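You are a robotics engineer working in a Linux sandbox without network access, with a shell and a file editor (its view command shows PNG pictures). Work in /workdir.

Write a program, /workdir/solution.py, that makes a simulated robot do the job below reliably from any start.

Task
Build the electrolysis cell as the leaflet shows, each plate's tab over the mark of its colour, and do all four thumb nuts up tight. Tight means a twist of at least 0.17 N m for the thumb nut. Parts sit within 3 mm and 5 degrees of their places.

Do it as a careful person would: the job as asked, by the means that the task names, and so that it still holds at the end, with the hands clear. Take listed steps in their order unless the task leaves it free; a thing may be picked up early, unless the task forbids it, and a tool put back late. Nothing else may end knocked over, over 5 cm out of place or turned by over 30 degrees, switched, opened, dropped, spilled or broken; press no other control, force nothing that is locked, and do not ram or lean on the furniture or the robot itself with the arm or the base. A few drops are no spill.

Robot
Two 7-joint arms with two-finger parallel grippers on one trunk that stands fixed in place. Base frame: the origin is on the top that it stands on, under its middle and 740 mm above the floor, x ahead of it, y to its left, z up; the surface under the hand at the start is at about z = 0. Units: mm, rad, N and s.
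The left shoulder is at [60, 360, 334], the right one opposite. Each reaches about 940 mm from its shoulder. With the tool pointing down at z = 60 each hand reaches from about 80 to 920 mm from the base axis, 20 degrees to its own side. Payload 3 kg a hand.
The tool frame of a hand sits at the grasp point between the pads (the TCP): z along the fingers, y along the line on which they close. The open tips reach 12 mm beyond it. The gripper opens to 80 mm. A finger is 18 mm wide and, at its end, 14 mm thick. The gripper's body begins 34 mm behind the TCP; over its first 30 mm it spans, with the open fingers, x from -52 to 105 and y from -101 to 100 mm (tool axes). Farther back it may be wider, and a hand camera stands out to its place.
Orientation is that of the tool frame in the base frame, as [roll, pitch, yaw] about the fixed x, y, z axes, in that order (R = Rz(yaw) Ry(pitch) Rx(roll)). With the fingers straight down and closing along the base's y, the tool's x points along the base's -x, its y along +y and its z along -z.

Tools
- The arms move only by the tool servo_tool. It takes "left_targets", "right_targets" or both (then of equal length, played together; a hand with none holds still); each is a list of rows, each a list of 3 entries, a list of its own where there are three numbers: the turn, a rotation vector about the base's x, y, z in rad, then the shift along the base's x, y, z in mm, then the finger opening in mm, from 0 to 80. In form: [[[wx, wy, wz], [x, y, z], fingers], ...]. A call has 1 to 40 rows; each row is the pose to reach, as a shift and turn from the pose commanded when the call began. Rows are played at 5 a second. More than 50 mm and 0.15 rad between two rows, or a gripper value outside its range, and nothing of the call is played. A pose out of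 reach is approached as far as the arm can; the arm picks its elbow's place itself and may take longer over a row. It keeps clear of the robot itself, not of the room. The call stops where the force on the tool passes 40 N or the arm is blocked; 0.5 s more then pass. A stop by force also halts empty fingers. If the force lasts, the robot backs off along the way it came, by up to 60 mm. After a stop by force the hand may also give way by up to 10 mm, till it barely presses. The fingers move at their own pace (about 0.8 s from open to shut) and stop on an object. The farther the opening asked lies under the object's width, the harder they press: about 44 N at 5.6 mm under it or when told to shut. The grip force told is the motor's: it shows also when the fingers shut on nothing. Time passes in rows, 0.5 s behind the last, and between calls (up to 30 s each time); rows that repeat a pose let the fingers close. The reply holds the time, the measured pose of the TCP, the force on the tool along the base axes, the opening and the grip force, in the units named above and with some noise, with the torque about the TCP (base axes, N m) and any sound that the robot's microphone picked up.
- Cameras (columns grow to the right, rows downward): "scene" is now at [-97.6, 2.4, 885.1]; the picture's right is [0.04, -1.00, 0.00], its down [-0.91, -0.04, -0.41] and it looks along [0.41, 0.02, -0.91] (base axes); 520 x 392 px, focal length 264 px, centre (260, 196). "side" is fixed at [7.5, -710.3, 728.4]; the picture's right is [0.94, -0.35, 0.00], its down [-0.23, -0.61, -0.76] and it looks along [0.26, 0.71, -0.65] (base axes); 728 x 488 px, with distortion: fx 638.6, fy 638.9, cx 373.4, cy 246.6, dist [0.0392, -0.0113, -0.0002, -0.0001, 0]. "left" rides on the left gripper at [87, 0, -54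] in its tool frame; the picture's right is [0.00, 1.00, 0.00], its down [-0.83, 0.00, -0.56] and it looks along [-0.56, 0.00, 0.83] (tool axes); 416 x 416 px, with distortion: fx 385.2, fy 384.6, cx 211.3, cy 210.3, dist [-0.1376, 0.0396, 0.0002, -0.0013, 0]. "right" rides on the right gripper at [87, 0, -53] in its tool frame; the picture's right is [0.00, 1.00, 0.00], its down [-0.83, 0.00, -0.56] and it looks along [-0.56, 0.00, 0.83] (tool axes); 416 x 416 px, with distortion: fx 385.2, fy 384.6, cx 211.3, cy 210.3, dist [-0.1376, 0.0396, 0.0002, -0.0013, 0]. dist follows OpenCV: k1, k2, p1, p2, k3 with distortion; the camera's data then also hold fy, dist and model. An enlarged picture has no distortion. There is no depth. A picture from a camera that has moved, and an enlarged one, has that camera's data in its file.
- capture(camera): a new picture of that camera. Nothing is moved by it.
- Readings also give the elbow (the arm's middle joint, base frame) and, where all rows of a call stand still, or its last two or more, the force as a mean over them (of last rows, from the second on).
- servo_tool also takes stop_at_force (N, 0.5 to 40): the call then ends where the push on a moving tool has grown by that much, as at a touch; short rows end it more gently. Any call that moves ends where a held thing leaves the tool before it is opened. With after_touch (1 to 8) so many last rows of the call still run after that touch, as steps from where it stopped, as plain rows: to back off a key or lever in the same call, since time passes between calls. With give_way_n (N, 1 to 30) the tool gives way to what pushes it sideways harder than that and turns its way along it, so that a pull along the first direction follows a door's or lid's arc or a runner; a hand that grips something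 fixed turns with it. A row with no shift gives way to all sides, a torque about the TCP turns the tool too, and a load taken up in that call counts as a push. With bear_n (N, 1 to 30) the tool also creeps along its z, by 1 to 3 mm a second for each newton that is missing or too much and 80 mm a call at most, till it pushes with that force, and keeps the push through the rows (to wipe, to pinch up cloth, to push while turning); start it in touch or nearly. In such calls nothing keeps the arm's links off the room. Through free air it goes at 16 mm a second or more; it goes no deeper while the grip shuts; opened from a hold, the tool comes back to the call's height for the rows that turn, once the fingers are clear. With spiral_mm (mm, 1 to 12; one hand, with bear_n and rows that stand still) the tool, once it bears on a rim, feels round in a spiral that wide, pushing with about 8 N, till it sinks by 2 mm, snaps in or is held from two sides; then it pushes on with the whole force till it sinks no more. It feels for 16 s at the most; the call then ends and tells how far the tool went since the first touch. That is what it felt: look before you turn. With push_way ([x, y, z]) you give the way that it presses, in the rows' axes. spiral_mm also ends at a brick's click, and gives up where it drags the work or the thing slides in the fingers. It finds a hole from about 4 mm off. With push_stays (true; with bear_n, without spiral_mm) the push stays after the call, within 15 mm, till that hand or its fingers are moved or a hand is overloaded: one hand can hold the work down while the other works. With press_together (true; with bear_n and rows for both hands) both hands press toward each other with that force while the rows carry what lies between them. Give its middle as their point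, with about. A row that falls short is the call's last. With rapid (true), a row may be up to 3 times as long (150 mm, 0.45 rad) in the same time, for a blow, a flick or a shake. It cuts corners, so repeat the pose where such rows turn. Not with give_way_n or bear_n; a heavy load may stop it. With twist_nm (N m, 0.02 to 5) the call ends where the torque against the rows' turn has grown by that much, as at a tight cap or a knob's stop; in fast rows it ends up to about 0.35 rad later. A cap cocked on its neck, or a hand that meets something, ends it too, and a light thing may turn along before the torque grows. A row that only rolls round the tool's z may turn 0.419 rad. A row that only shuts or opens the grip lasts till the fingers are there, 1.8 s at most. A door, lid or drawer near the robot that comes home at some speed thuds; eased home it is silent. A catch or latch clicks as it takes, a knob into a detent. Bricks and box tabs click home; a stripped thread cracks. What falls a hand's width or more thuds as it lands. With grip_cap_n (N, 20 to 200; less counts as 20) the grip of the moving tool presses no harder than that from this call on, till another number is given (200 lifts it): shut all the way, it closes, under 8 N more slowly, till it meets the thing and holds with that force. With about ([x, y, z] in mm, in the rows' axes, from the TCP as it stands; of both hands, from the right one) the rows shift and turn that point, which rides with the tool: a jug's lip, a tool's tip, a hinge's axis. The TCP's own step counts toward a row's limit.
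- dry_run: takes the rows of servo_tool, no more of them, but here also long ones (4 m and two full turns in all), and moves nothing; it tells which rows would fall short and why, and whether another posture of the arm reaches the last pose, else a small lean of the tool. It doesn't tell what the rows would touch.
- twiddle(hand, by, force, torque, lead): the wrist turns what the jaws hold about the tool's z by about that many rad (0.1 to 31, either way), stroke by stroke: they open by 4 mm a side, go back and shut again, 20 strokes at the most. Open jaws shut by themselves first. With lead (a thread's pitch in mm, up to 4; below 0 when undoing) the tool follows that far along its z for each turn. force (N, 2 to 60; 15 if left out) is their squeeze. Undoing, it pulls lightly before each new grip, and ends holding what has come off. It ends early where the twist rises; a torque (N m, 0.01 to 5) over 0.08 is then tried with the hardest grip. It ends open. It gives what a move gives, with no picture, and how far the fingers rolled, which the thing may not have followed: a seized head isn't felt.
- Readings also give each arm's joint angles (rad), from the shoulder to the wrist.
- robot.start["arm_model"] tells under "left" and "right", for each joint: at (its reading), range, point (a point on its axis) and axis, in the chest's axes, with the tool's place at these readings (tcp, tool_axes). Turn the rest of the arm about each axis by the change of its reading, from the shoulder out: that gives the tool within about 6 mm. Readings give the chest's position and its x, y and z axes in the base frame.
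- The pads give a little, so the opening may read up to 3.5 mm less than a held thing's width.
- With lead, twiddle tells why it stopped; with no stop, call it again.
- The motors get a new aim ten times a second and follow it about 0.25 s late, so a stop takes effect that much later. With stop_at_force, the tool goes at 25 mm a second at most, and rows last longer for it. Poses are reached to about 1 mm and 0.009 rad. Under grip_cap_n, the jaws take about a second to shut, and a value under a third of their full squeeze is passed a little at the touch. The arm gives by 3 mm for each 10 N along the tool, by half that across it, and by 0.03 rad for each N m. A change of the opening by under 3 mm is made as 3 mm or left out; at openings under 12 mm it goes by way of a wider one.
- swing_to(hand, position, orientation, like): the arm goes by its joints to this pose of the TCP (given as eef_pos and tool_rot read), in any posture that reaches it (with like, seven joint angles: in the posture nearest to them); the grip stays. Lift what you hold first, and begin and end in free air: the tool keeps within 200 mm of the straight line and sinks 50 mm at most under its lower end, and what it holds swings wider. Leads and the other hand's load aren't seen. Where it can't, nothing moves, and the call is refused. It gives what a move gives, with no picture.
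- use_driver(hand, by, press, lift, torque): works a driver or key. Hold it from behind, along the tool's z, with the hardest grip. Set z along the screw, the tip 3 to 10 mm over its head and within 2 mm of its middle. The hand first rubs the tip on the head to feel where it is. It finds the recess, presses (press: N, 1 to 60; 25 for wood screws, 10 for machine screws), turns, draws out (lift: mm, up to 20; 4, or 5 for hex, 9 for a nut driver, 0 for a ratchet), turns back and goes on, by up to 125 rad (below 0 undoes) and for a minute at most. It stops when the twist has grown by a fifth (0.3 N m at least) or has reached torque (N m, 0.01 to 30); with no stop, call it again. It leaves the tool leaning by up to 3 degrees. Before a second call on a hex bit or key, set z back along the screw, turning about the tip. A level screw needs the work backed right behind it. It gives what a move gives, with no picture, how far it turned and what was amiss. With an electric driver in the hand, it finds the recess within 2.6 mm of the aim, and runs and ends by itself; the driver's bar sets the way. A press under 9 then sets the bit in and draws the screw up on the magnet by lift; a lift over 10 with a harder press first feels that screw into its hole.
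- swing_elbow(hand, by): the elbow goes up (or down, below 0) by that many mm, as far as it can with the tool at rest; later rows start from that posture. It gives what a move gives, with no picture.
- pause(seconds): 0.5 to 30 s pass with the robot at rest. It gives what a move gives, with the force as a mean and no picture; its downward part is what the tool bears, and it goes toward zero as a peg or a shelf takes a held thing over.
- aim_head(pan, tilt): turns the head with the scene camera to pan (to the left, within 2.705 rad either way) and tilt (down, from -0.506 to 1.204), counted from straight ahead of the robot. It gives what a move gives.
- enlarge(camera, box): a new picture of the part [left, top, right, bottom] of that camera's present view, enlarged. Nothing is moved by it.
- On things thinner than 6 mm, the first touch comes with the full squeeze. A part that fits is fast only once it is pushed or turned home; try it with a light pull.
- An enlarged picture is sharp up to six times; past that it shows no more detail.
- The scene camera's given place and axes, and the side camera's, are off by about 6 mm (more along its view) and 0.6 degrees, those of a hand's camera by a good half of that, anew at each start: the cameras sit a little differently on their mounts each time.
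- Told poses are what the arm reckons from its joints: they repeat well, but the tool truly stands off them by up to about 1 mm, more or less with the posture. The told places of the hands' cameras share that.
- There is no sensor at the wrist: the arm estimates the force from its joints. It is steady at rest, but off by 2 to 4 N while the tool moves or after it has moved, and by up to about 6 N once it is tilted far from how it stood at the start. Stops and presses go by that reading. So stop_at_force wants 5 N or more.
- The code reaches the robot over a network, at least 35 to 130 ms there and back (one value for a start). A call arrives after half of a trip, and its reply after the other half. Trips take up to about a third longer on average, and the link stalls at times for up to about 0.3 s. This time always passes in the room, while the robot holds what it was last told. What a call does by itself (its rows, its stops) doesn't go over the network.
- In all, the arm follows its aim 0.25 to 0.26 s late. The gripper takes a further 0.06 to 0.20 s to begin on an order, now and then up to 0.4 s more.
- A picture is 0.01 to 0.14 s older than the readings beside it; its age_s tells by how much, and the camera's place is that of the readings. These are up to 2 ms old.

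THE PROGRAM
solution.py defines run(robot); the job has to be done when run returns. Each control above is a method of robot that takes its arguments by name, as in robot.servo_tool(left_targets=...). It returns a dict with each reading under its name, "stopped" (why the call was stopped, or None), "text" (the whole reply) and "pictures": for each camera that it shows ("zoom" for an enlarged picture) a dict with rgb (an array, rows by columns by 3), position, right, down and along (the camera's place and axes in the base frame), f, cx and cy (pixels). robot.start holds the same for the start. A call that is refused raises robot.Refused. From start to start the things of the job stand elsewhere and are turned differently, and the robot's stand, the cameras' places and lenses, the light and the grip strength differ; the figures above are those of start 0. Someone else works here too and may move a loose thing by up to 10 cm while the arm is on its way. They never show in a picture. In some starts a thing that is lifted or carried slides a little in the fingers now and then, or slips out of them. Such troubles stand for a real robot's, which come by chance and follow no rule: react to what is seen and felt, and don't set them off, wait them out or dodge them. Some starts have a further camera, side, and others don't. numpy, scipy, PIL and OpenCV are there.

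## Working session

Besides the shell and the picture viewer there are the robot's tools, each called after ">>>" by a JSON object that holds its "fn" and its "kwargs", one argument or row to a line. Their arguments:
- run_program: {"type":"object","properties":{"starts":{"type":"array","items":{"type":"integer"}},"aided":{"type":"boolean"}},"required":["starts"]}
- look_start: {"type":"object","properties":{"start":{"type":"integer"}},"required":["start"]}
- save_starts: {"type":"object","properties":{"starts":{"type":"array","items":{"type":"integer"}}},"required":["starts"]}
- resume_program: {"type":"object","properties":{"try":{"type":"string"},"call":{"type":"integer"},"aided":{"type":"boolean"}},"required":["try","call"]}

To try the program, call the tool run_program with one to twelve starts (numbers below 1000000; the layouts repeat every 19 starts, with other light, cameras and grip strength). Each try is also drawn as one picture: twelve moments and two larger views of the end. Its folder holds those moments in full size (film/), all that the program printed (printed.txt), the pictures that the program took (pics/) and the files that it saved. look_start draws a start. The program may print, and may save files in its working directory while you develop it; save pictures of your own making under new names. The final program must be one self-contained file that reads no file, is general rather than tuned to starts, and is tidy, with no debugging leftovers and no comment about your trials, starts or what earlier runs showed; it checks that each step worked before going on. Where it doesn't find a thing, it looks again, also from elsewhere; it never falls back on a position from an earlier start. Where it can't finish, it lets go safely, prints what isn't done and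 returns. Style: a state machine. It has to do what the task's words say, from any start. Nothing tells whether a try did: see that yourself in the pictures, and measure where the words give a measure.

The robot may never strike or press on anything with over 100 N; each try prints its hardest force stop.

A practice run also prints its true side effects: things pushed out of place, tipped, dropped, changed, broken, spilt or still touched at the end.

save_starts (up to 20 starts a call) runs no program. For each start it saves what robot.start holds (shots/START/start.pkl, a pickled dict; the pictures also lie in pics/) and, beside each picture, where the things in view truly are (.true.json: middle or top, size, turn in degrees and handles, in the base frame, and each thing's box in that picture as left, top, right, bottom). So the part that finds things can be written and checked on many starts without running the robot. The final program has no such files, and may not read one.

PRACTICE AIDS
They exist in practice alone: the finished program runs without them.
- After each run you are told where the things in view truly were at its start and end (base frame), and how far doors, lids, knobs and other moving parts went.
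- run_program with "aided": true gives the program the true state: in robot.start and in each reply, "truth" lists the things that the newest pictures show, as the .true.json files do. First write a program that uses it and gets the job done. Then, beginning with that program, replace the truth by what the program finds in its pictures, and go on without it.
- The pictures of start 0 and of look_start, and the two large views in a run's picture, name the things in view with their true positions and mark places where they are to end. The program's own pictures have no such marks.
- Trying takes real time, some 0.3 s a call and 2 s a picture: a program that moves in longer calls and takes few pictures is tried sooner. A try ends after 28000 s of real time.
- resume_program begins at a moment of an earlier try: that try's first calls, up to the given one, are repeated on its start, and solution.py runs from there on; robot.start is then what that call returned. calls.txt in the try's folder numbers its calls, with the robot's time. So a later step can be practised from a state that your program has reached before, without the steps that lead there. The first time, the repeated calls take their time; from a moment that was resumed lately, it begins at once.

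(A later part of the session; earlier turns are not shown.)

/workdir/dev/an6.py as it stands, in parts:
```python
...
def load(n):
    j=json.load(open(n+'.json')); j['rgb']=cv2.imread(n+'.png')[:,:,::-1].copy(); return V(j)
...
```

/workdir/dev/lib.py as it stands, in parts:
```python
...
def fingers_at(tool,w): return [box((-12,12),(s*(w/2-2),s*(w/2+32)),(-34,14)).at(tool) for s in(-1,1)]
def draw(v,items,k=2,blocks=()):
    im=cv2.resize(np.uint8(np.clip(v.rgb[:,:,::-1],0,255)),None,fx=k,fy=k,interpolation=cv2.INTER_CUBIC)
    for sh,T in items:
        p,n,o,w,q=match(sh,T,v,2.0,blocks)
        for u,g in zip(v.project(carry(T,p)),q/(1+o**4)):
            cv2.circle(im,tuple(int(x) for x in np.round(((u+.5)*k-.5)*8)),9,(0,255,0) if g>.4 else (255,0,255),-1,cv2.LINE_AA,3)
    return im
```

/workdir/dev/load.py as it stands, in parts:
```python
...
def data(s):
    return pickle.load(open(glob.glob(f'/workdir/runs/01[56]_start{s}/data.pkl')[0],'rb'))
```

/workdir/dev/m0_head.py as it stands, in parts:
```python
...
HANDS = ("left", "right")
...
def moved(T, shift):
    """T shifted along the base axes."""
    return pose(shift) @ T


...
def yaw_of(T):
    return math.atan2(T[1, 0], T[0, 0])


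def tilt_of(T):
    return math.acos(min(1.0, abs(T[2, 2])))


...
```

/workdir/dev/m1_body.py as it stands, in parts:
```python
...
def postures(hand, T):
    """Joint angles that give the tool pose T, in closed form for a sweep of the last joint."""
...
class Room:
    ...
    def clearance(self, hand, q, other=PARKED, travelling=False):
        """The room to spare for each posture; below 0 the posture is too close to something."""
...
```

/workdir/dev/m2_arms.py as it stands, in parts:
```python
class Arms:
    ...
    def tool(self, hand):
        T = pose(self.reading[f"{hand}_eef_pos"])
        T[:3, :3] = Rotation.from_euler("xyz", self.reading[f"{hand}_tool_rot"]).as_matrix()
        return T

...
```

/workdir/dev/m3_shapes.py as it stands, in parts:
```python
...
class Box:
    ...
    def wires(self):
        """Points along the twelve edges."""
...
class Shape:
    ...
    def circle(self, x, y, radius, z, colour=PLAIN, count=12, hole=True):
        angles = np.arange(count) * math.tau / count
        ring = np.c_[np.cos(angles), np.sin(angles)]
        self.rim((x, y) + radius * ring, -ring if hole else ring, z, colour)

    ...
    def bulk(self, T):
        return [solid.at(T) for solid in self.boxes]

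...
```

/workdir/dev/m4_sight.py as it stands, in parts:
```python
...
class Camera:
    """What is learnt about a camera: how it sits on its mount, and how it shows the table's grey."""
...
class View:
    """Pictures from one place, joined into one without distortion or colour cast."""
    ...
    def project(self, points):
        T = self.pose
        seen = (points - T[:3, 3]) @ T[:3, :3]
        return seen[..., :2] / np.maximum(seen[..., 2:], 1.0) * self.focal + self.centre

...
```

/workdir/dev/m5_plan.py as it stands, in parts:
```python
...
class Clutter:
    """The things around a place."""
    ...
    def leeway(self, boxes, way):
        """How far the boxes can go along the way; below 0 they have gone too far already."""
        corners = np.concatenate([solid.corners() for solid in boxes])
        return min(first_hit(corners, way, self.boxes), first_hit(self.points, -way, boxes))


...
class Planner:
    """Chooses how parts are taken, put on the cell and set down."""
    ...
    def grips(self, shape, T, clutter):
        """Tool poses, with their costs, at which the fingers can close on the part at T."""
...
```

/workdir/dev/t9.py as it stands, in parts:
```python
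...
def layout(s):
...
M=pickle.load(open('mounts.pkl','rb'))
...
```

```bash
cd /workdir/dev; cat > t10.py <<'E'
from t9 import *
for s,xy in ((2,(454,223)),(3,(154,-234)),(5,(213,399)),(9,(455,295)),(11,(453,223)),(6,None),(10,None)):
    room,things,fixed=layout(s); P=Planner(room)
    print('layout',s,'cell',room.cell[:3,3],math.degrees(yaw_of(room.cell)),'leaflet',room.leaflet[:3,3],math.degrees(yaw_of(room.leaflet)))
    for sh,T in things: print('    ',sh.name,T[:3,3].round(),round(math.degrees(yaw_of(T))),round(math.degrees(tilt_of(T))))
    if xy is None: continue
    k=min(range(len(things)),key=lambda k:np.linalg.norm(things[k][1][:2,3]-xy)); sh,T=things[k]
    boxes=fixed+[b for j,(q,X) in enumerate(things) if j!=k for b in q.bulk(X)]
    drop=Clutter(boxes,T[:3,3]).leeway(sh.bulk(T),DOWNWARD)
    if abs(drop)<3: T=moved(T,(0,0,-drop))
    G=list(P.grips(sh,T,Clutter(boxes,T[:3,3]))); print(' drop',drop,'grips',len(G))
    best=[]
    for g in G:
        for h in HANDS:
            q=postures(h,g.tool); q=q[abs(q[:,4])<1.9]
            if len(q):
                c=room.clearance(h,q); L=room.leaflet; room.leaflet=None; c2=room.clearance(h,q); room.leaflet=L
                best.append((c.max(),c2.max(),h,g.cost,g.tool[:3,2],g.tool[:3,0]))
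    best.sort(key=lambda b:-b[0])
    for b in best[:4]: print('  ',round(b[0],1),round(b[1],1),*b[2:])
E
python3 t10.py
```

```text
 tray 5 0.54 [-0.29 -1.3  -0.62] tray 2 0.46 [-2.33  2.07 -0.79]
layout 2 cell [290.   5.   0.] 31.0 leaflet [526.51 -36.68   0.  ] 0.9999999999999846
     gasket [269. 347.  20.] -89 0
     anode plate [363. 208.  20.] 92 0
     membrane frame [442. 358.   6.] -87 0
     cathode plate [275. 214.  20.] -91 0
     gasket [454. 223.  13.] -103 17
     top block [ 260. -175.    9.] -67 0
     clamp bar [ 409. -200.   18.] 8 0
     clamp bar [ 389. -270.   18.] 0 0
     thumb nut [ 279. -416.    8.] -129 0
     thumb nut [448. -61.   8.] -19 0
     thumb nut [ 450. -396.    8.] -160 0
     thumb nut [ 281. -320.    8.] 162 0
 drop -12.130911501140954 grips 0
 tray 4 0.56 [1.28 0.28 0.04] tray 2 0.69 [-0.25 -0.9  -0.21]
layout 3 cell [180. -79.   0.] 1.0 leaflet [ 453.56 -119.63    0.  ] -2.0000000000000067
     gasket [236. 299.  18.] -91 26
     anode plate [320. 136.  20.] 94 0
     membrane frame [362. 302.   6.] -91 0
     cathode plate [223. 185.  20.] -89 0
     gasket [403. 166.  16.] -93 14
     top block [ 154. -234.    9.] -51 0
     clamp bar [ 355. -284.   18.] 9 0
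     clamp bar [ 350. -351.   18.] -4 0
     thumb nut [325. -58.   8.] 67 0
     thumb nut [ 294. -197.   12.] 3 0
     thumb nut [ 318. -430.    8.] 173 0
     thumb nut [398. -42.   8.] 33 0
 drop -0.0 grips 84
   -13.9 -13.9 left 3.676013495706918 [ 0.25 -0.3  -0.92] [-0.58  0.72 -0.39]
   -13.9 -13.9 right 3.676013495706918 [ 0.25 -0.3  -0.92] [-0.58  0.72 -0.39]
   -13.9 -13.9 left 4.426013495706918 [ 0.25 -0.3  -0.92] [-0.58  0.72 -0.39]
   -13.9 -13.9 right 4.426013495706918 [ 0.25 -0.3  -0.92] [-0.58  0.72 -0.39]
 tray 2 0.61 [-1.74  3.22 -1.09] tray 4 0.6 [ 2.68 -0.25  0.44]
layout 5 cell [215.  36.   0.] -164.0 leaflet [461.56  39.63   0.  ] 1.999999999999994
     gasket [213. 399.  20.] -88 0
     anode plate [329. 245.  20.] 86 0
     membrane frame [321. 400.  20.] -77 0
     cathode plate [230. 286.  20.] -93 0
     gasket [405. 245.  20.] -90 0
     top block [ 200. -217.    9.] -124 0
     clamp bar [ 355. -196.   18.] -1 0
     clamp bar [ 340. -239.   18.] -6 0
     thumb nut [ 344. -283.   12.] 85 0
     thumb nut [ 65. -63.   8.] 10 0
     thumb nut [358. -82.   9.] 27 20
     thumb nut [ 510. -231.    8.] 152 0
 drop 0.1659958744769814 grips 78
   -2.9 -2.9 left 3.6300000000000003 [ 0.02 -0.56 -0.83] [ 0.03 -0.82  0.56]
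   -9.6 -9.6 left 3.2300000000000004 [ 0.02 -0.56 -0.83] [ 0.03 -0.82  0.56]
   -12.1 -12.1 left 2.8299999999999996 [ 0.01 -0.39 -0.92] [-0.03  0.92 -0.39]
   -12.1 -12.1 left 2.8299999999999996 [ 0.01 -0.39 -0.92] [ 0.03 -0.92  0.39]
 tray 3 0.66 [-5.91 -3.73 -0.11] tray 3 0.6 [-1.43 -0.39 -0.15]
layout 9 cell [159. 124.   0.] -175.0 leaflet [509.56 134.63   0.  ] 1.999999999999994
     gasket [261. 452.  20.] -94 0
     anode plate [367. 309.  20.] 85 0
     membrane frame [438. 457.   6.] -89 0
     cathode plate [280. 317.  20.] -93 0
     gasket [455. 295.  20.] -90 0
     top block [ 125. -162.    9.] -31 0
     clamp bar [405. -97.  18.] -10 0
     clamp bar [ 407. -201.   18.] -7 0
     thumb nut [254. -89.   8.] -172 0
     thumb nut [448. 127.   8.] 137 0
     thumb nut [ 533. -223.    8.] 172 0
     thumb nut [ 464. -149.   12.] -2 0
 drop -0.08467595891765298 grips 0
 tray 4 0.67 [ 5.   -0.45 -0.75] tray 2 0.67 [-1.8  -2.5  -0.86]
layout 11 cell [276. -14.   0.] -88.0 leaflet [522.74 -32.73   0.  ] 3.9999999999999876
     gasket [290. 355.  16.] -88 23
     anode plate [376. 187.  20.] 90 0
     membrane frame [438. 354.   6.] -91 0
     cathode plate [264. 213.  20.] -89 0
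     gasket [453. 223.  11.] -90 17
     top block [  96. -219.    9.] -98 0
     clamp bar [ 416. -172.    8.] -10 0
     clamp bar [ 407. -306.   18.] 0 0
     thumb nut [ 587. -276.    8.] -46 0
     thumb nut [ 187. -129.    8.] 23 0
     thumb nut [ 331. -406.    8.] 27 0
     thumb nut [391.  40.   8.] -141 0
 drop -14.420469732982712 grips 0
 tray 3 0.65 [ 1.2  -0.23  0.16] tray 4 0.67 [ 0.54 -0.07  0.18]
layout 6 cell [366.  -7.   0.] 6.000000000000001 leaflet [530.56 -22.37   0.  ] 1.999999999999994
     gasket [255. 352.  20.] -91 0
     anode plate [360. 195.  20.] 90 0
     membrane frame [357. 341.  20.] -75 0
     cathode plate [278. 212.  20.] -90 0
     gasket [463. 202.  20.] -83 0
     top block [ 236. -293.    9.] -161 0
     clamp bar [ 401. -225.   18.] -3 0
     clamp bar [ 404. -279.   18.] 0 0
     thumb nut [ 404. -353.   12.] -84 0
     thumb nut [222.  21.   8.] -98 0
     thumb nut [ 313. -118.    8.] 138 0
     thumb nut [ 490. -177.   12.] 70 0
 tray 4 0.64 [ 2.1  -0.32 -0.62] tray 2 0.65 [-3.15 -3.08 -0.57]
layout 10 cell [200.  37.   0.] 8.0 leaflet [532.5  -0.    0. ] 0.0
     gasket [267. 345.  20.] -98 0
     anode plate [369. 195.  20.] 106 0
     membrane frame [366. 343.  20.] -99 0
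     cathode plate [265. 205.  20.] -90 0
     gasket [468. 192.  20.] -88 0
     top block [ 161. -217.    9.] -27 0
     clamp bar [ 399. -193.   18.] 5 0
     clamp bar [ 432. -237.   15.] -3 9
     thumb nut [468. -27.   8.] 45 0
     thumb nut [ 356. -384.    8.] 20 0
     thumb nut [320.  29.   8.] 148 0
     thumb nut [411.   2.   8.] -5 0
```

```bash
cd /workdir/dev; cat mont.py; cat > t11.py <<'E'
from t9 import *
ims=[]
for s,xy in ((2,(454,223)),(9,(455,295)),(11,(453,223))):
    room,things,fixed=layout(s); D=data(s)
    print([(t['name'],t['centre'],t['foot_top_z'],t['tilt']) for t in D[0]['truth'] if 'gask' in t['name']])
    for x in D:
        if 'part' in x and x['tag'].startswith(('high','far')) and np.linalg.norm(np.array(x['part']['centre'][:2])-xy)<10:
            c=Camera(); c.mount,c.grey=M[s,x['hand']]; v=View(c,[x['pic']],fingers_at(x['tool'],80))
            im=draw(v,[(a,b) for a,b in things if np.linalg.norm(b[:2,3]-xy)<10],k=2)
            for b in fixed:
                for u in v.project(b.wires()): cv2.circle(im,tuple(int(t) for t in np.clip(u*2,-9999,9999)),1,(255,255,0),-1)
            ims.append(cv2.resize(im,(700,700)))
cv2.imwrite('/workdir/v/a.png',np.hstack(ims))
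E
python3 t11.py
```

```text
import sys,cv2,numpy as np
def mont(ims,cols,w,out,labels=None):
    T=[]
    for i,im in enumerate(ims):
        im=cv2.resize(im,(w,int(round(im.shape[0]*w/im.shape[1]))),interpolation=cv2.INTER_AREA if w<im.shape[1] else cv2.INTER_CUBIC)
        if labels: cv2.putText(im,str(labels[i]),(4,16),0,0.5,(0,0,0),3);cv2.putText(im,str(labels[i]),(4,16),0,0.5,(0,255,255),1)
        T.append(im)
    h=max(t.shape[0] for t in T)
    T=[np.pad(t,((0,h-t.shape[0]),(0,0),(0,0))) for t in T]
    while len(T)%cols: T.append(T[0]*0)
    cv2.imwrite(out,np.vstack([np.hstack(T[i:i+cols]) for i in range(0,len(T),cols)]))
if __name__=='__main__':
    f=sys.argv[4:]
    mont([cv2.imread(x) for x in f],int(sys.argv[2]),int(sys.argv[3]),'/workdir/v/'+sys.argv[1]+'.png',[x.split('/')[-1][:-4] for x in f])
 tray 5 0.54 [-0.29 -1.3  -0.62] tray 2 0.46 [-2.33  2.07 -0.79]
[('cell gasket', [269.0, 347.0, 20.0], [18.0, 21.0], 0), ('cell gasket', [452.0, 223.0, 14.0], [4.0, 24.0], 17)]
 tray 3 0.66 [-5.91 -3.73 -0.11] tray 3 0.6 [-1.43 -0.39 -0.15]
[('cell gasket', [261.0, 452.0, 20.0], [18.0, 21.0], 0), ('cell gasket', [455.0, 295.0, 20.0], [18.0, 21.0], 0)]
 tray 4 0.67 [ 5.   -0.45 -0.75] tray 2 0.67 [-1.8  -2.5  -0.86]
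[('cell gasket', [290.0, 354.0, 18.0], [4.0, 31.0], 24), ('cell gasket', [453.0, 222.0, 14.0], [4.0, 24.0], 17)]
```

View /workdir/v/a.png

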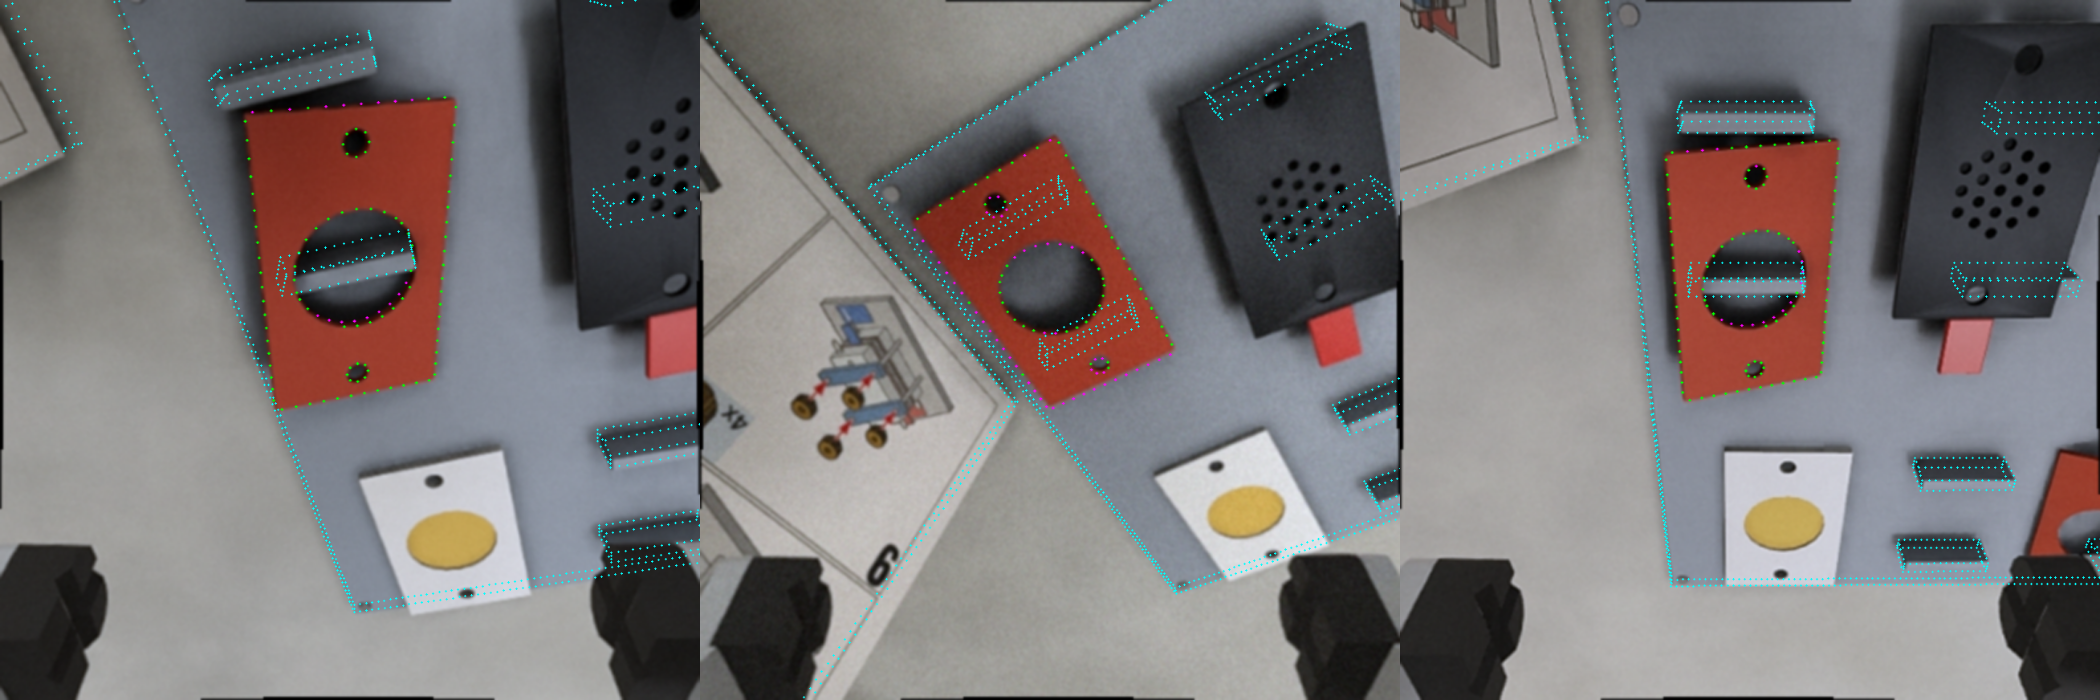

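```bash
cd /workdir/dev; cat e7.py; echo ------; cat e8.py; ls ../runs; grep -l twiddle ../runs/*/calls.txt
```

```text
def run(robot):
    room = Room(); A = Arms(robot, room)
    room.leaflet = flat(634,-1,133,math.radians(-89)); cell = room.cell = flat(237.95,20.1,0,.4612)
    def move_part(h, S, Gs, Ps, opening, touch=False, cap=20, release=66, over=22):
        opts = []
        for G in Gs:
            for P in Ps(G):
                q1,c1 = room.posture(h, S@G); q2,c2 = room.posture(h, P)
                opts.append((c1+c2, S@G, P, q1, q2))
        c,G,P,q1,q2 = min(opts, key=lambda o:o[0]); print('part',c,np.round(q1,2),np.round(q2,2))
        up = moved(G,(0,0,110)); qa = follow(h,q1,up)[-1]
        A.travel(h, qa); A.fingers(h, opening); A.slide(h, up); A.call('capture', camera=h)
        pre = G @ pose((0,0,-25 if not touch else -7))
        A.slide(h, G @ pose((0,0,-35))); A.slide(h, pre, step=10, stop_at_force=8)
        A.slide(h, G@pose((0,0,3 if touch else 0)), step=2 if touch else 10, stop_at_force=5 if touch else 8); say(A,h,'at',G)
        if touch: A.slide(h, moved(A.tool(h),(0,0,1.0))); say(A,h,'up1',G)
        A.fingers(h, 0, grip_cap_n=cap); say(A,h,'shut',G)
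        A.call('capture', camera=h)
        A.slide(h, moved(A.tool(h),(0,0,30)), step=15); A.slide(h, up); say(A,h,'lifted'); A.call('capture', camera=h)
        hi = P.copy(); hi[2,3] = 160
        A.travel(h, follow(h,q2,hi)[-1]); A.slide(h, hi)
        lo = P.copy(); lo[2,3] = max(85, P[2,3]+over)
        A.slide(h, lo); A.slide(h, lo); say(A,h,'lo',lo); A.call('capture', camera=h)
        A.slide(h, P, step=4, stop_at_force=6); say(A,h,'placed',P); A.call('capture', camera=h)
        A.fingers(h, release); say(A,h,'open',P)
        A.slide(h, hi); A.call('capture', camera=h)
    try:
        A.travel('left', PARKED); h='right'
        S = flat(388,-291,18,math.radians(1))
        move_part(h,S,[flat(0,0,5,flip)@DOWN for flip in (0,math.pi)], lambda G:[cell@flat(26,0,61+13,math.pi/2+f)@DOWN for f in (0,math.pi)],40,cap=30,release=30,over=20)
        for tilt in (.175,):
            S = flat(423,-236,17,math.radians(5))@pose(turn=(0,tilt,0))
            move_part(h,S,[flat(6,0,7,flip)@DOWN for flip in (0,math.pi)], lambda G:[cell@flat(-26,0,61+12,math.pi/2+f)@flat(6,0,0,yaw_of(G))@DOWN for f in (0,math.pi)],40,cap=30,release=30,over=22)
        print('CHECKPOINT', len(_LOG))
        S = flat(289,-126,7.5,0)
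        G = flat(289,-126,14.5,math.pi)@DOWN
        up = moved(G,(0,0,110)); A.travel(h, room.posture(h,up)[0]); A.fingers(h,40); A.slide(h,up); A.call('capture',camera=h)
        A.slide(h,moved(G,(0,0,25))); A.call('capture',camera=h); A.slide(h,G,step=8,stop_at_force=8); A.fingers(h,0,grip_cap_n=30); say(A,h,'shut',G); A.call('capture',camera=h)
        A.slide(h,up)
        c = carry(cell,(26,-40,0)); P = flat(c[0],c[1],80+14.5,math.pi)@DOWN
        hi=moved(P,(0,0,60)); A.travel(h, room.posture(h,hi,A.joints(h))[0]); A.slide(h,hi); A.call('capture',camera=h)
        lo=moved(P,(0,0,6)); A.slide(h,lo); A.slide(h,lo); say(A,h,'lo',lo); A.call('capture',camera=h)
        print('CHECKPOINT', len(_LOG))
    finally:
        _save()
------
def run(robot):
    room = Room(); A = Arms(robot, room); h='right'; A.opening[h]=34
    def tr():
        r=A.call('capture',camera=h); return [(t['name'][:6],t['centre'],t['yaw'],t['tilt']) for t in r['truth'] if t['centre'][2]>30 and t['name'] in('thumb nut','cell base')]
    def steps(n,d):
        y0=yaw_of(A.tool(h)); out=[]
        for k in range(n):
            r=A.play(h,[[[0,0,-d],[0,0,0],A.opening[h]]]+[[[0,0,-d],[0,0,0],A.opening[h]]]*2)
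            out.append((round(y0-yaw_of(A.tool(h)),3),r['right_moment'][2]))
            if 'heard' in r['text']: print(extra(r))
        print(out)
    try:
        steps(8,.04); steps(8,-.04)
        A.fingers(h,0,grip_cap_n=200); say(A,h,'grip'); print(tr())
        for k in range(5): steps(6,.05); print(tr())
        A.fingers(h,34)
        for tq in (.3,.45,.7):
            r=A.call('twiddle',hand=h,by=3,lead=1,force=15,torque=tq); say(A,h,'tw%s'%tq); print(tr())
    finally:
        _save()
002_start0
003_start0
004_start0
005_start0
006_start0
007_start0
008_start0
009_start0
010_start0
011_start0
012_start0
013_start0
014_start0
015_start1
015_start2
015_start3
015_start4
016_start10
016_start11
016_start12
016_start13
016_start14
016_start15
016_start16
016_start5
016_start6
016_start7
016_start8
016_start9
../runs/013_start0/calls.txt
../runs/014_start0/calls.txt
```

```bash
cd /workdir/runs; cut -c1-420 013_start0/printed.txt | head -50; echo; cut -c1-420 014_start0/printed.txt | head -50
```

```text
1 t 288.3 lo right [277.9  -4.2  95.8] err [-1.1 -0.  -2.7] [-2. -2.  4.] F [-1.0, 0.6, 0.3] M [-0.09, -0.01, 0.21] w 22.9 29.5  []
2 t 289.8 touch right [279.   -3.8  91.9] err [-0.   0.4 -2.6] [-2. -2.  6.] F [-1.3, -0.9, 0.2] M [0.01, -0.13, 0.1] w 22.9 29.8 stopped in row 5 (right hand): the force on the tool changed by as much as was asked; the  []
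4 t 292.2 bear right [279.   -3.8  91.8] err [-0.   0.4 -2.7] [-2. -2.  4.] F [-2.8, -3.4, 8.5] M [0.0, -0.11, 0.08] w 22.9 29.2  []
6 t 319.6 tw right [279.8  -4.1  90.6] err [ 0.8  0.1 -3.9] [  2.   4. -18.] F [0.4, -0.6, 0.5] M [0.01, 0.24, 0.1] w 36.1 0.0  ['fingers rolled: 6.301', 'strokes: 3']
None .0]
right_eef_pos: [279.8, -4.1, 90.6]
right_tool_rot: [3.14, -0.004, 3.124]
right_wrist_force: [0.4, -0.6, 0.5]
right_mean force: [0.32, -0.56, 0.51]
right_moment: [0.01, 0.24, 0.1]
right_gripper_width: 36.1
right_gripper_force: 0.0
right_joint angles: [0.803, 0.15, 0.197, 2.665, -0.077, 0.33, 1.089]
right_elbow: [137.1, -256.9, 634.2]
chest position: [-0.0, 0.1, 333.9]
chest axes: [[1.0, 0.0, 0.0], [0.0, 1.0, 0.0], [0.0, 0.0, 1.0]]
head pan, tilt: [0.04, 1.143]
fingers rolled: 6.301
strokes: 3 [ 0.803  0.15   0.197  2.665 -0.077  0.33   1.089]
8 t 348.3 tw right [279.4  -4.4  89.3] err [ 0.4 -0.2 -5.2] [  4.   3. -44.] F [0.9, 0.1, 0.5] M [-0.03, 0.11, 0.0] w 36.8 0.0  ['fingers rolled: 6.301', 'strokes: 3']
None ['fingers rolled: 6.301', 'strokes: 3'] [ 0.764  0.155  0.232  2.665 -0.098  0.326  1.129]
10 t 409.6 tw right [279.3  -5.   88.4] err [ 0.3 -0.8 -6.1] [  17.    6. -744.] F [0.0, -0.5, 0.5] M [0.03, -0.08, -0.01] w 34.6 0.1  ['fingers rolled: 16.406', 'strokes: 6']
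None ['fingers rolled: 16.406', 'strokes: 6'] [ 0.826  0.155  0.175  2.677 -0.061  0.297  1.799]
12 t 469.7 tw right [279.7  -5.1  86.5] err [ 0.7 -0.9 -8. ] [  10.   -4. -751.] F [0.5, 1.2, -0.7] M [0.02, 0.1, -0.07] w 34.6 0.0  ['fingers rolled: 15.708', 'strokes: 6']
None ['fingers rolled: 15.708', 'strokes: 6'] [ 0.846  0.161  0.152  2.672 -0.091  0.302  1.834]
14 t 541.1 tw right [279.3  -5.3  84.6] err [ 0.3 -1.1 -9.9] [   6.  -20. -257.] F [0.6, 0.9, -1.1] M [-0.08, 0.17, 0.1] w 33.9 0.1 the twist at the wrist rose to the torque asked for ['fingers rolled: 15.167', 'strokes: 7']
the twist at the wrist rose to the torque asked for ['fingers rolled: 15.167', 'strokes: 7', 'stopped: the twist at the wrist rose to the torque asked for'] [ 0.787  0.168  0.202  2.672 -0.173  0.295  1.408]
16 t 563.8 tw right [279.   -5.5  84.2] err [ -0.   -1.3 -10.3] [ -22.  -17. 2151.] F [-0.5, 0.5, -0.5] M [0.0, 0.04, 0.05] w 34.6 0.0 the twist at the wrist rose to the torque asked for ['fingers rolled: 0.646', 'strokes: 2']
the twist at the wrist rose to the torque asked for ['fingers rolled: 0.646', 'strokes: 2', 'stopped: the twist at the wrist rose to the torque asked for'] [ 0.358  0.206  0.583  2.66  -0.424  0.318 -0.819]

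[(0.039, 0.1), (0.077, 0.14), (0.119, 0.07), (0.159, 0.07), (0.199, -0.03), (0.24, -0.27), (0.281, -0.17), (0.32, 0.1)]
[(-0.035, -0.07), (-0.075, 0.08), (-0.116, 0.05), (-0.157, -0.12), (-0.196, -0.07), (-0.236, 0.09), (-0.278, 0.04), (-0.316, 0.16)]
17 t 585.0 grip right [279.4  -6.2  84.5]  F [1.8, 0.6, 0.2] M [0.0, -0.11, 0.17] w 21.4 43.4  []
[('cell b', [238.0, 19.0, 40.0], 26.0, 0), ('thumb ', [279.0, -6.0, 76.0], 126.0, 0)]
[(0.031, 0.79), (0.082, 0.53), (0.134, 0.34), (0.185, 0.4), (0.236, 0.4), (0.286, 0.19)]
[('cell b', [238.0, 19.0, 40.0], 26.0, 0), ('thumb ', [279.0, -6.0, 76.0], 126.0, 0)]
[(0.056, 0.17), (0.103, 0.24), (0.156, 0.24), (0.212, 0.13), (0.262, 0.05), (0.311, 0.03)]
[('cell b', [238.0, 19.0, 40.0], 26.0, 0), ('thumb ', [279.0, -6.0, 76.0], 126.0, 0)]
[(0.054, -0.14), (0.099, -0.09), (0.143, 0.42), (0.187, 0.6), (0.231, 0.57), (0.288, 0.55)]
[('cell b', [238.0, 19.0, 40.0], 26.0, 0), ('thumb ', [279.0, -6.0, 76.0], 126.0, 0)]
[(0.052, 0.55), (0.1, 0.42), (0.152, 0.3), (0.202, 0.26), (0.255, 0.32), (0.307, 0.17)]
[('cell b', [238.0, 19.0, 40.0], 26.0, 0), ('thumb ', [279.0, -6.0, 76.0], 126.0, 0)]
[(0.051, 0.16), (0.1, 0.16), (0.156, 0.15), (0.204, -0.06), (0.258, -0.06), (0.302, 0.07)]
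[('cell b', [238.0, 19.0, 40.0], 26.0, 0), ('thumb ', [279.0, -6.0, 76.0], 126.0, 0)]
55 t 649.7 tw0.3 right [279.1  -6.   84.9]  F [0.3, 0.7, -0.1] M [-0.2, -0.04, -0.11] w 34.6 0.0 the twist at the wrist rose to the torque asked for ['fingers rolled: 2.234', 'strokes: 3']
[('cell b', [238.0, 19.0, 40.0], 26.0, 0), ('thumb ', [279.0, -6.0, 76.0], 126.0, 0)]
57 t 669.1 tw0.45 right [279.5  -5.7  84.6]  F [0.4, 0.0, 0.6] M [-0.04, -0.06, 0.1] w 34.4 0.1  ['fingers rolled: 3.002', 'strokes: 3']
[('cell b', [238.0, 18.0, 40.0], 26.0, 0), ('thumb ', [279.0, -6.0, 76.0], 126.0, 0)]
59 t 686.0 tw0.7 right [278.9  -5.5  84.7]  F [0.0, 0.5, 0.1] M [-0.12, 0.05, -0.08] w 36.0 0.0  ['fingers rolled: 3.002', 'strokes: 2']
[('cell b', [238.0, 18.0, 40.0], 26.0, 0), ('thumb ', [279.0, -6.0, 76.0], 126.0, 0)]
```

```bash
cd /workdir/dev; cat t6.py t2.py t7.py; python3 - <<'E'
import json,glob
for s in range(19):
    t=json.load(open(glob.glob(f'/workdir/shots/{s}/pics/*scene.true.json')[0]))
    t=t if isinstance(t,list) else t.get('things',t)
    if s in(0,17,18): print(s,[(x['name'][:9],x['centre'],x['yaw'],x['tilt']) for x in t])
E
```

```text
from lib import *
import time
ims=[];OUT={}
for s in [int(a) for a in sys.argv[1:]] or range(1,17):
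    D=data(s); t0=time.time(); cam=Camera(); v=View(cam,[d['pic'] for d in D[1:7]],focal=950)
    truth=D[0]['truth']; items=[]; line=f'{s}:'
    def rep(sh,F,n):
        global line
        G=[tpose(t) for t in truth if NAMES.get(t['name'],LEAFLET) is sh]
        line+=f' |{sh.name[:5]}'
        for k,(T,a) in enumerate(F[:n+1]):
            e=min([np.linalg.norm((T-g)[:2,3]) for g in G]) if G else 0
            line+=(' (%.2f)'%a if k>=n else ' %.2f/%.0f'%(a,e)+('!!!' if e>22 else ''))
            if k<n: items.append((sh,T))
        OUT[s,sh.name]=F[:n]
    F=search(LEAFLET,v,grid((520,0,0),(130,250),6),2,.2); rep(LEAFLET,F,1); L=F[0][0]
    v.blocks=[LEAFLET.boxes[0].at(L)]; v.layers={}
    P=lambda z,st=7:grid((370,0,z),(350,600),st)
    F=search(CELL,v,P(0),2); rep(CELL,F,1); C=F[0][0]
    for sh in(SHEET_TRAY,BAR_TRAY): rep(sh,search(sh,v,P(0),2,.2),1)
    for sh,n in((GASKET,2),(ANODE,1),(CATHODE,1),(MEMBRANE,1),(BAR,2),(NUT,4),(BLOCK,1)):
        p=P(12,5 if sh in(NUT,BAR) else 7); p=p[np.linalg.norm((p-C[:3,3])[:,:2],axis=1)>50]
        rep(sh,search(sh,v,p,n+2),n)
    print(line,'t',round(time.time()-t0,1),flush=True)
    ims.append(draw(v,items,1))
pickle.dump(OUT,open('t6.pkl','wb'))
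mont(ims[:2],1,1700,'/workdir/v/a.png')
from lib import *
import time
ims=[]; MOUNT={}
for s in range(1,17):
    D=data(s); cell=tpose([t for t in D[0]['truth'] if t['name']=='cell base'][0])
    for h in HANDS:
        cam=Camera(); E=[d for d in D if d['tag']=='calib' and d['hand']==h]
        if not E: continue
        t0=time.time()
        V=[View(cam,[d['pic']],fingers_at(d['tool'],d['width'])) for d in E]
        T=cell@flat(3,-2,0,.02)
        T,a=fit(CELL,T,V,LEVEL,8,[CELL.boxes[1].at(T)],True)
        T[2,3]=0
        T,a=fit(CELL,T,V,(50,50,.1,.001,.001,.6),3,[CELL.boxes[1].at(T)],True)
        MOUNT[s,h]=cam
        print(s,h,len(V),round(a,2),twist_between(cell,T)*(1,1,1,1e3,1e3,1e3),twist_between(np.eye(4),cam.mount)*(1,1,1,1e3,1e3,1e3),cam.grey.round(),round(V[0].grain,1),round(time.time()-t0,2))
        if s==2 and h=='right': ims=[draw(v,[(CELL,T)],2,[CELL.boxes[1].at(T)]) for v in V]
mont(ims,2,870,'/workdir/v/a.png')
pickle.dump({k:(c.mount,c.grey) for k,c in MOUNT.items()},open('mounts.pkl','wb'))
from lib import *
M=pickle.load(open('mounts.pkl','rb')); R=pickle.load(open('t3.pkl','rb')); rng=np.random.default_rng(0)
ims=[];lab=[];O=[]
for s in range(1,17):
    D=data(s); cell=tpose([t for t in D[0]['truth'] if t['name']=='cell base'][0]); C={}
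    def mk(d):
        c=Camera(); c.mount,c.grey=M[s,d['hand']]; return View(c,[d['pic']],fingers_at(d['tool'],d['width']))
    for h in HANDS: C[h]=fit(CELL,cell,[mk(d) for d in D if d['tag']=='calib' and d['hand']==h],LEVEL,2)[0]
    for r in R:
        i=r['i']
        if r['s']!=s or i+2>=len(D) or not D[i+2]['tag'].startswith('held'): continue
        sh=NAMES[D[i]['part']['name']]; H0=inverse(D[i+2]['tool'])@r['T2']; H0[1,3]=0
        H0[:3,:3]=np.diag([1,-1,-1]) if H0[0,0]>0 else np.diag([-1,1,-1])
        res=[]
        for j in range(i+2,len(D)):
            d=D[j]
            if not d['tag'].startswith(('held','over')): break
            if d['width']<10: break
            v=mk(d); st=d['tool']@H0@pose(rng.normal(0,1,3)*(1.5,0,1.5),(0,rng.normal(0,.03),0))
            T,a=best_fit(sh,[st@pose((x,0,z)) for x in(-6,-3,0,3,6) for z in(-3,0,3)],[v],(3,1,3,.05,.1,.02),2.5); e=twist_between(d['tool']@H0,T)*(1,1,1,57,57,57)
            O.append((sh.name,a,*e)); res.append(e)
            if a<.4 or abs(e[:3]).max()>2.5 or abs(e[3:]).max()>3: print(s,j,d['tag'],round(a,2),e); ims.append(draw(v,[(sh,T)])); lab.append(f'{s} {j}')
            if d['tag'].startswith('over'):
                bl=[b.at(T) for b in sh.boxes]; K0=C[d['hand']]@flat(*rng.normal(0,1.5,2),0,rng.normal(0,.015)); K,a=best_fit(CELL,[K0@flat(x,y,0,0) for x in(-4,0,4) for y in(-4,0,4)],[v],LEVEL,3,bl); e=twist_between(C[d['hand']],K)*(1,1,1,57,57,57)
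                O.append(('cell '+sh.name,a,*e))
                if a<.4 or abs(e[:3]).max()>1.2: print(s,j,'cell',round(a,2),e)
        if len(res)>2 and s in(4,6): print(s,sh.name,*res)
        if len(res)>2: O.append(('spread '+sh.name,0,*np.std(res,0)))
for n in sorted({o[0] for o in O}):
    A=np.array([o[1:] for o in O if o[0]==n]); print(n,len(A),'min a',round(A[:,0].min(),2),'med',np.median(A,0),'mad',1.48*np.median(abs(A-np.median(A,0)),0)[1:])
if ims: mont(ims[:12],4,440,'/workdir/v/a.png',lab)
0 [('cell base', [238.0, 20.0, 40.0], 27.0, 0), ('cell gask', [261.0, 337.0, 20.0], -95.0, 0), ('anode pla', [373.0, 211.0, 20.0], -86.0, 0), ('membrane ', [345.0, 342.0, 20.0], -100.0, 0), ('cathode p', [274.0, 203.0, 20.0], -99.0, 0), ('cell gask', [459.0, 220.0, 14.0], -96.0, 17), ('top cell ', [141.0, -165.0, 9.0], 157.0, 0), ('clamp bar', [423.0, -236.0, 17.0], -85.0, 10), ('clamp bar', [388.0, -291.0, 18.0], -89.0, 0), ('thumb nut', [289.0, -126.0, 8.0], -18.0, 0), ('thumb nut', [592.0, -280.0, 8.0], 4.0, 0), ('thumb nut', [468.0, -192.0, 12.0], 135.0, 0), ('thumb nut', [415.0, -329.0, 12.0], 168.0, 0), ('leaflet', [634.0, -1.0, 133.0], -89.0, 0)]
17 [('cell base', [285.0, -88.0, 40.0], -175.0, 0), ('cell gask', [265.0, 245.0, 20.0], -90.0, 0), ('anode pla', [371.0, 99.0, 20.0], -80.0, 0), ('membrane ', [361.0, 246.0, 20.0], -102.0, 0), ('cathode p', [278.0, 121.0, 20.0], -90.0, 0), ('cell gask', [455.0, 95.0, 20.0], -90.0, 0), ('top cell ', [83.0, -154.0, 9.0], -124.0, 0), ('clamp bar', [390.0, -313.0, 18.0], -90.0, 0), ('clamp bar', [404.0, -274.0, 8.0], -93.0, 0), ('thumb nut', [469.0, -359.0, 12.0], 165.0, 0), ('thumb nut', [518.0, -540.0, 8.0], -56.0, 0), ('thumb nut', [594.0, -364.0, 8.0], 38.0, 0), ('thumb nut', [383.0, -232.0, 8.0], -179.0, 0), ('leaflet',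 [611.0, -84.0, 133.0], -87.0, 0)]
18 [('cell base', [166.0, 77.0, 40.0], -105.0, 0), ('cell gask', [214.0, 453.0, 20.0], -90.0, 0), ('anode pla', [311.0, 314.0, 20.0], -110.0, 0), ('membrane ', [298.0, 443.0, 20.0], -85.0, 0), ('cathode p', [207.0, 309.0, 20.0], -94.0, 0), ('cell gask', [403.0, 324.0, 14.0], -91.0, 17), ('top cell ', [200.0, -163.0, 9.0], 127.0, 0), ('clamp bar', [340.0, -95.0, 18.0], -89.0, 0), ('clamp bar', [356.0, -154.0, 18.0], -96.0, 0), ('thumb nut', [427.0, 63.0, 8.0], -38.0, 0), ('thumb nut', [340.0, -236.0, 12.0], 55.0, 0), ('thumb nut', [280.0, 69.0, 8.0], 165.0, 0), ('thumb nut', [298.0, -6.0, 8.0], -131.0, 0), ('leaflet', [579.0, 100.0, 133.0], -90.0, 0)]
```

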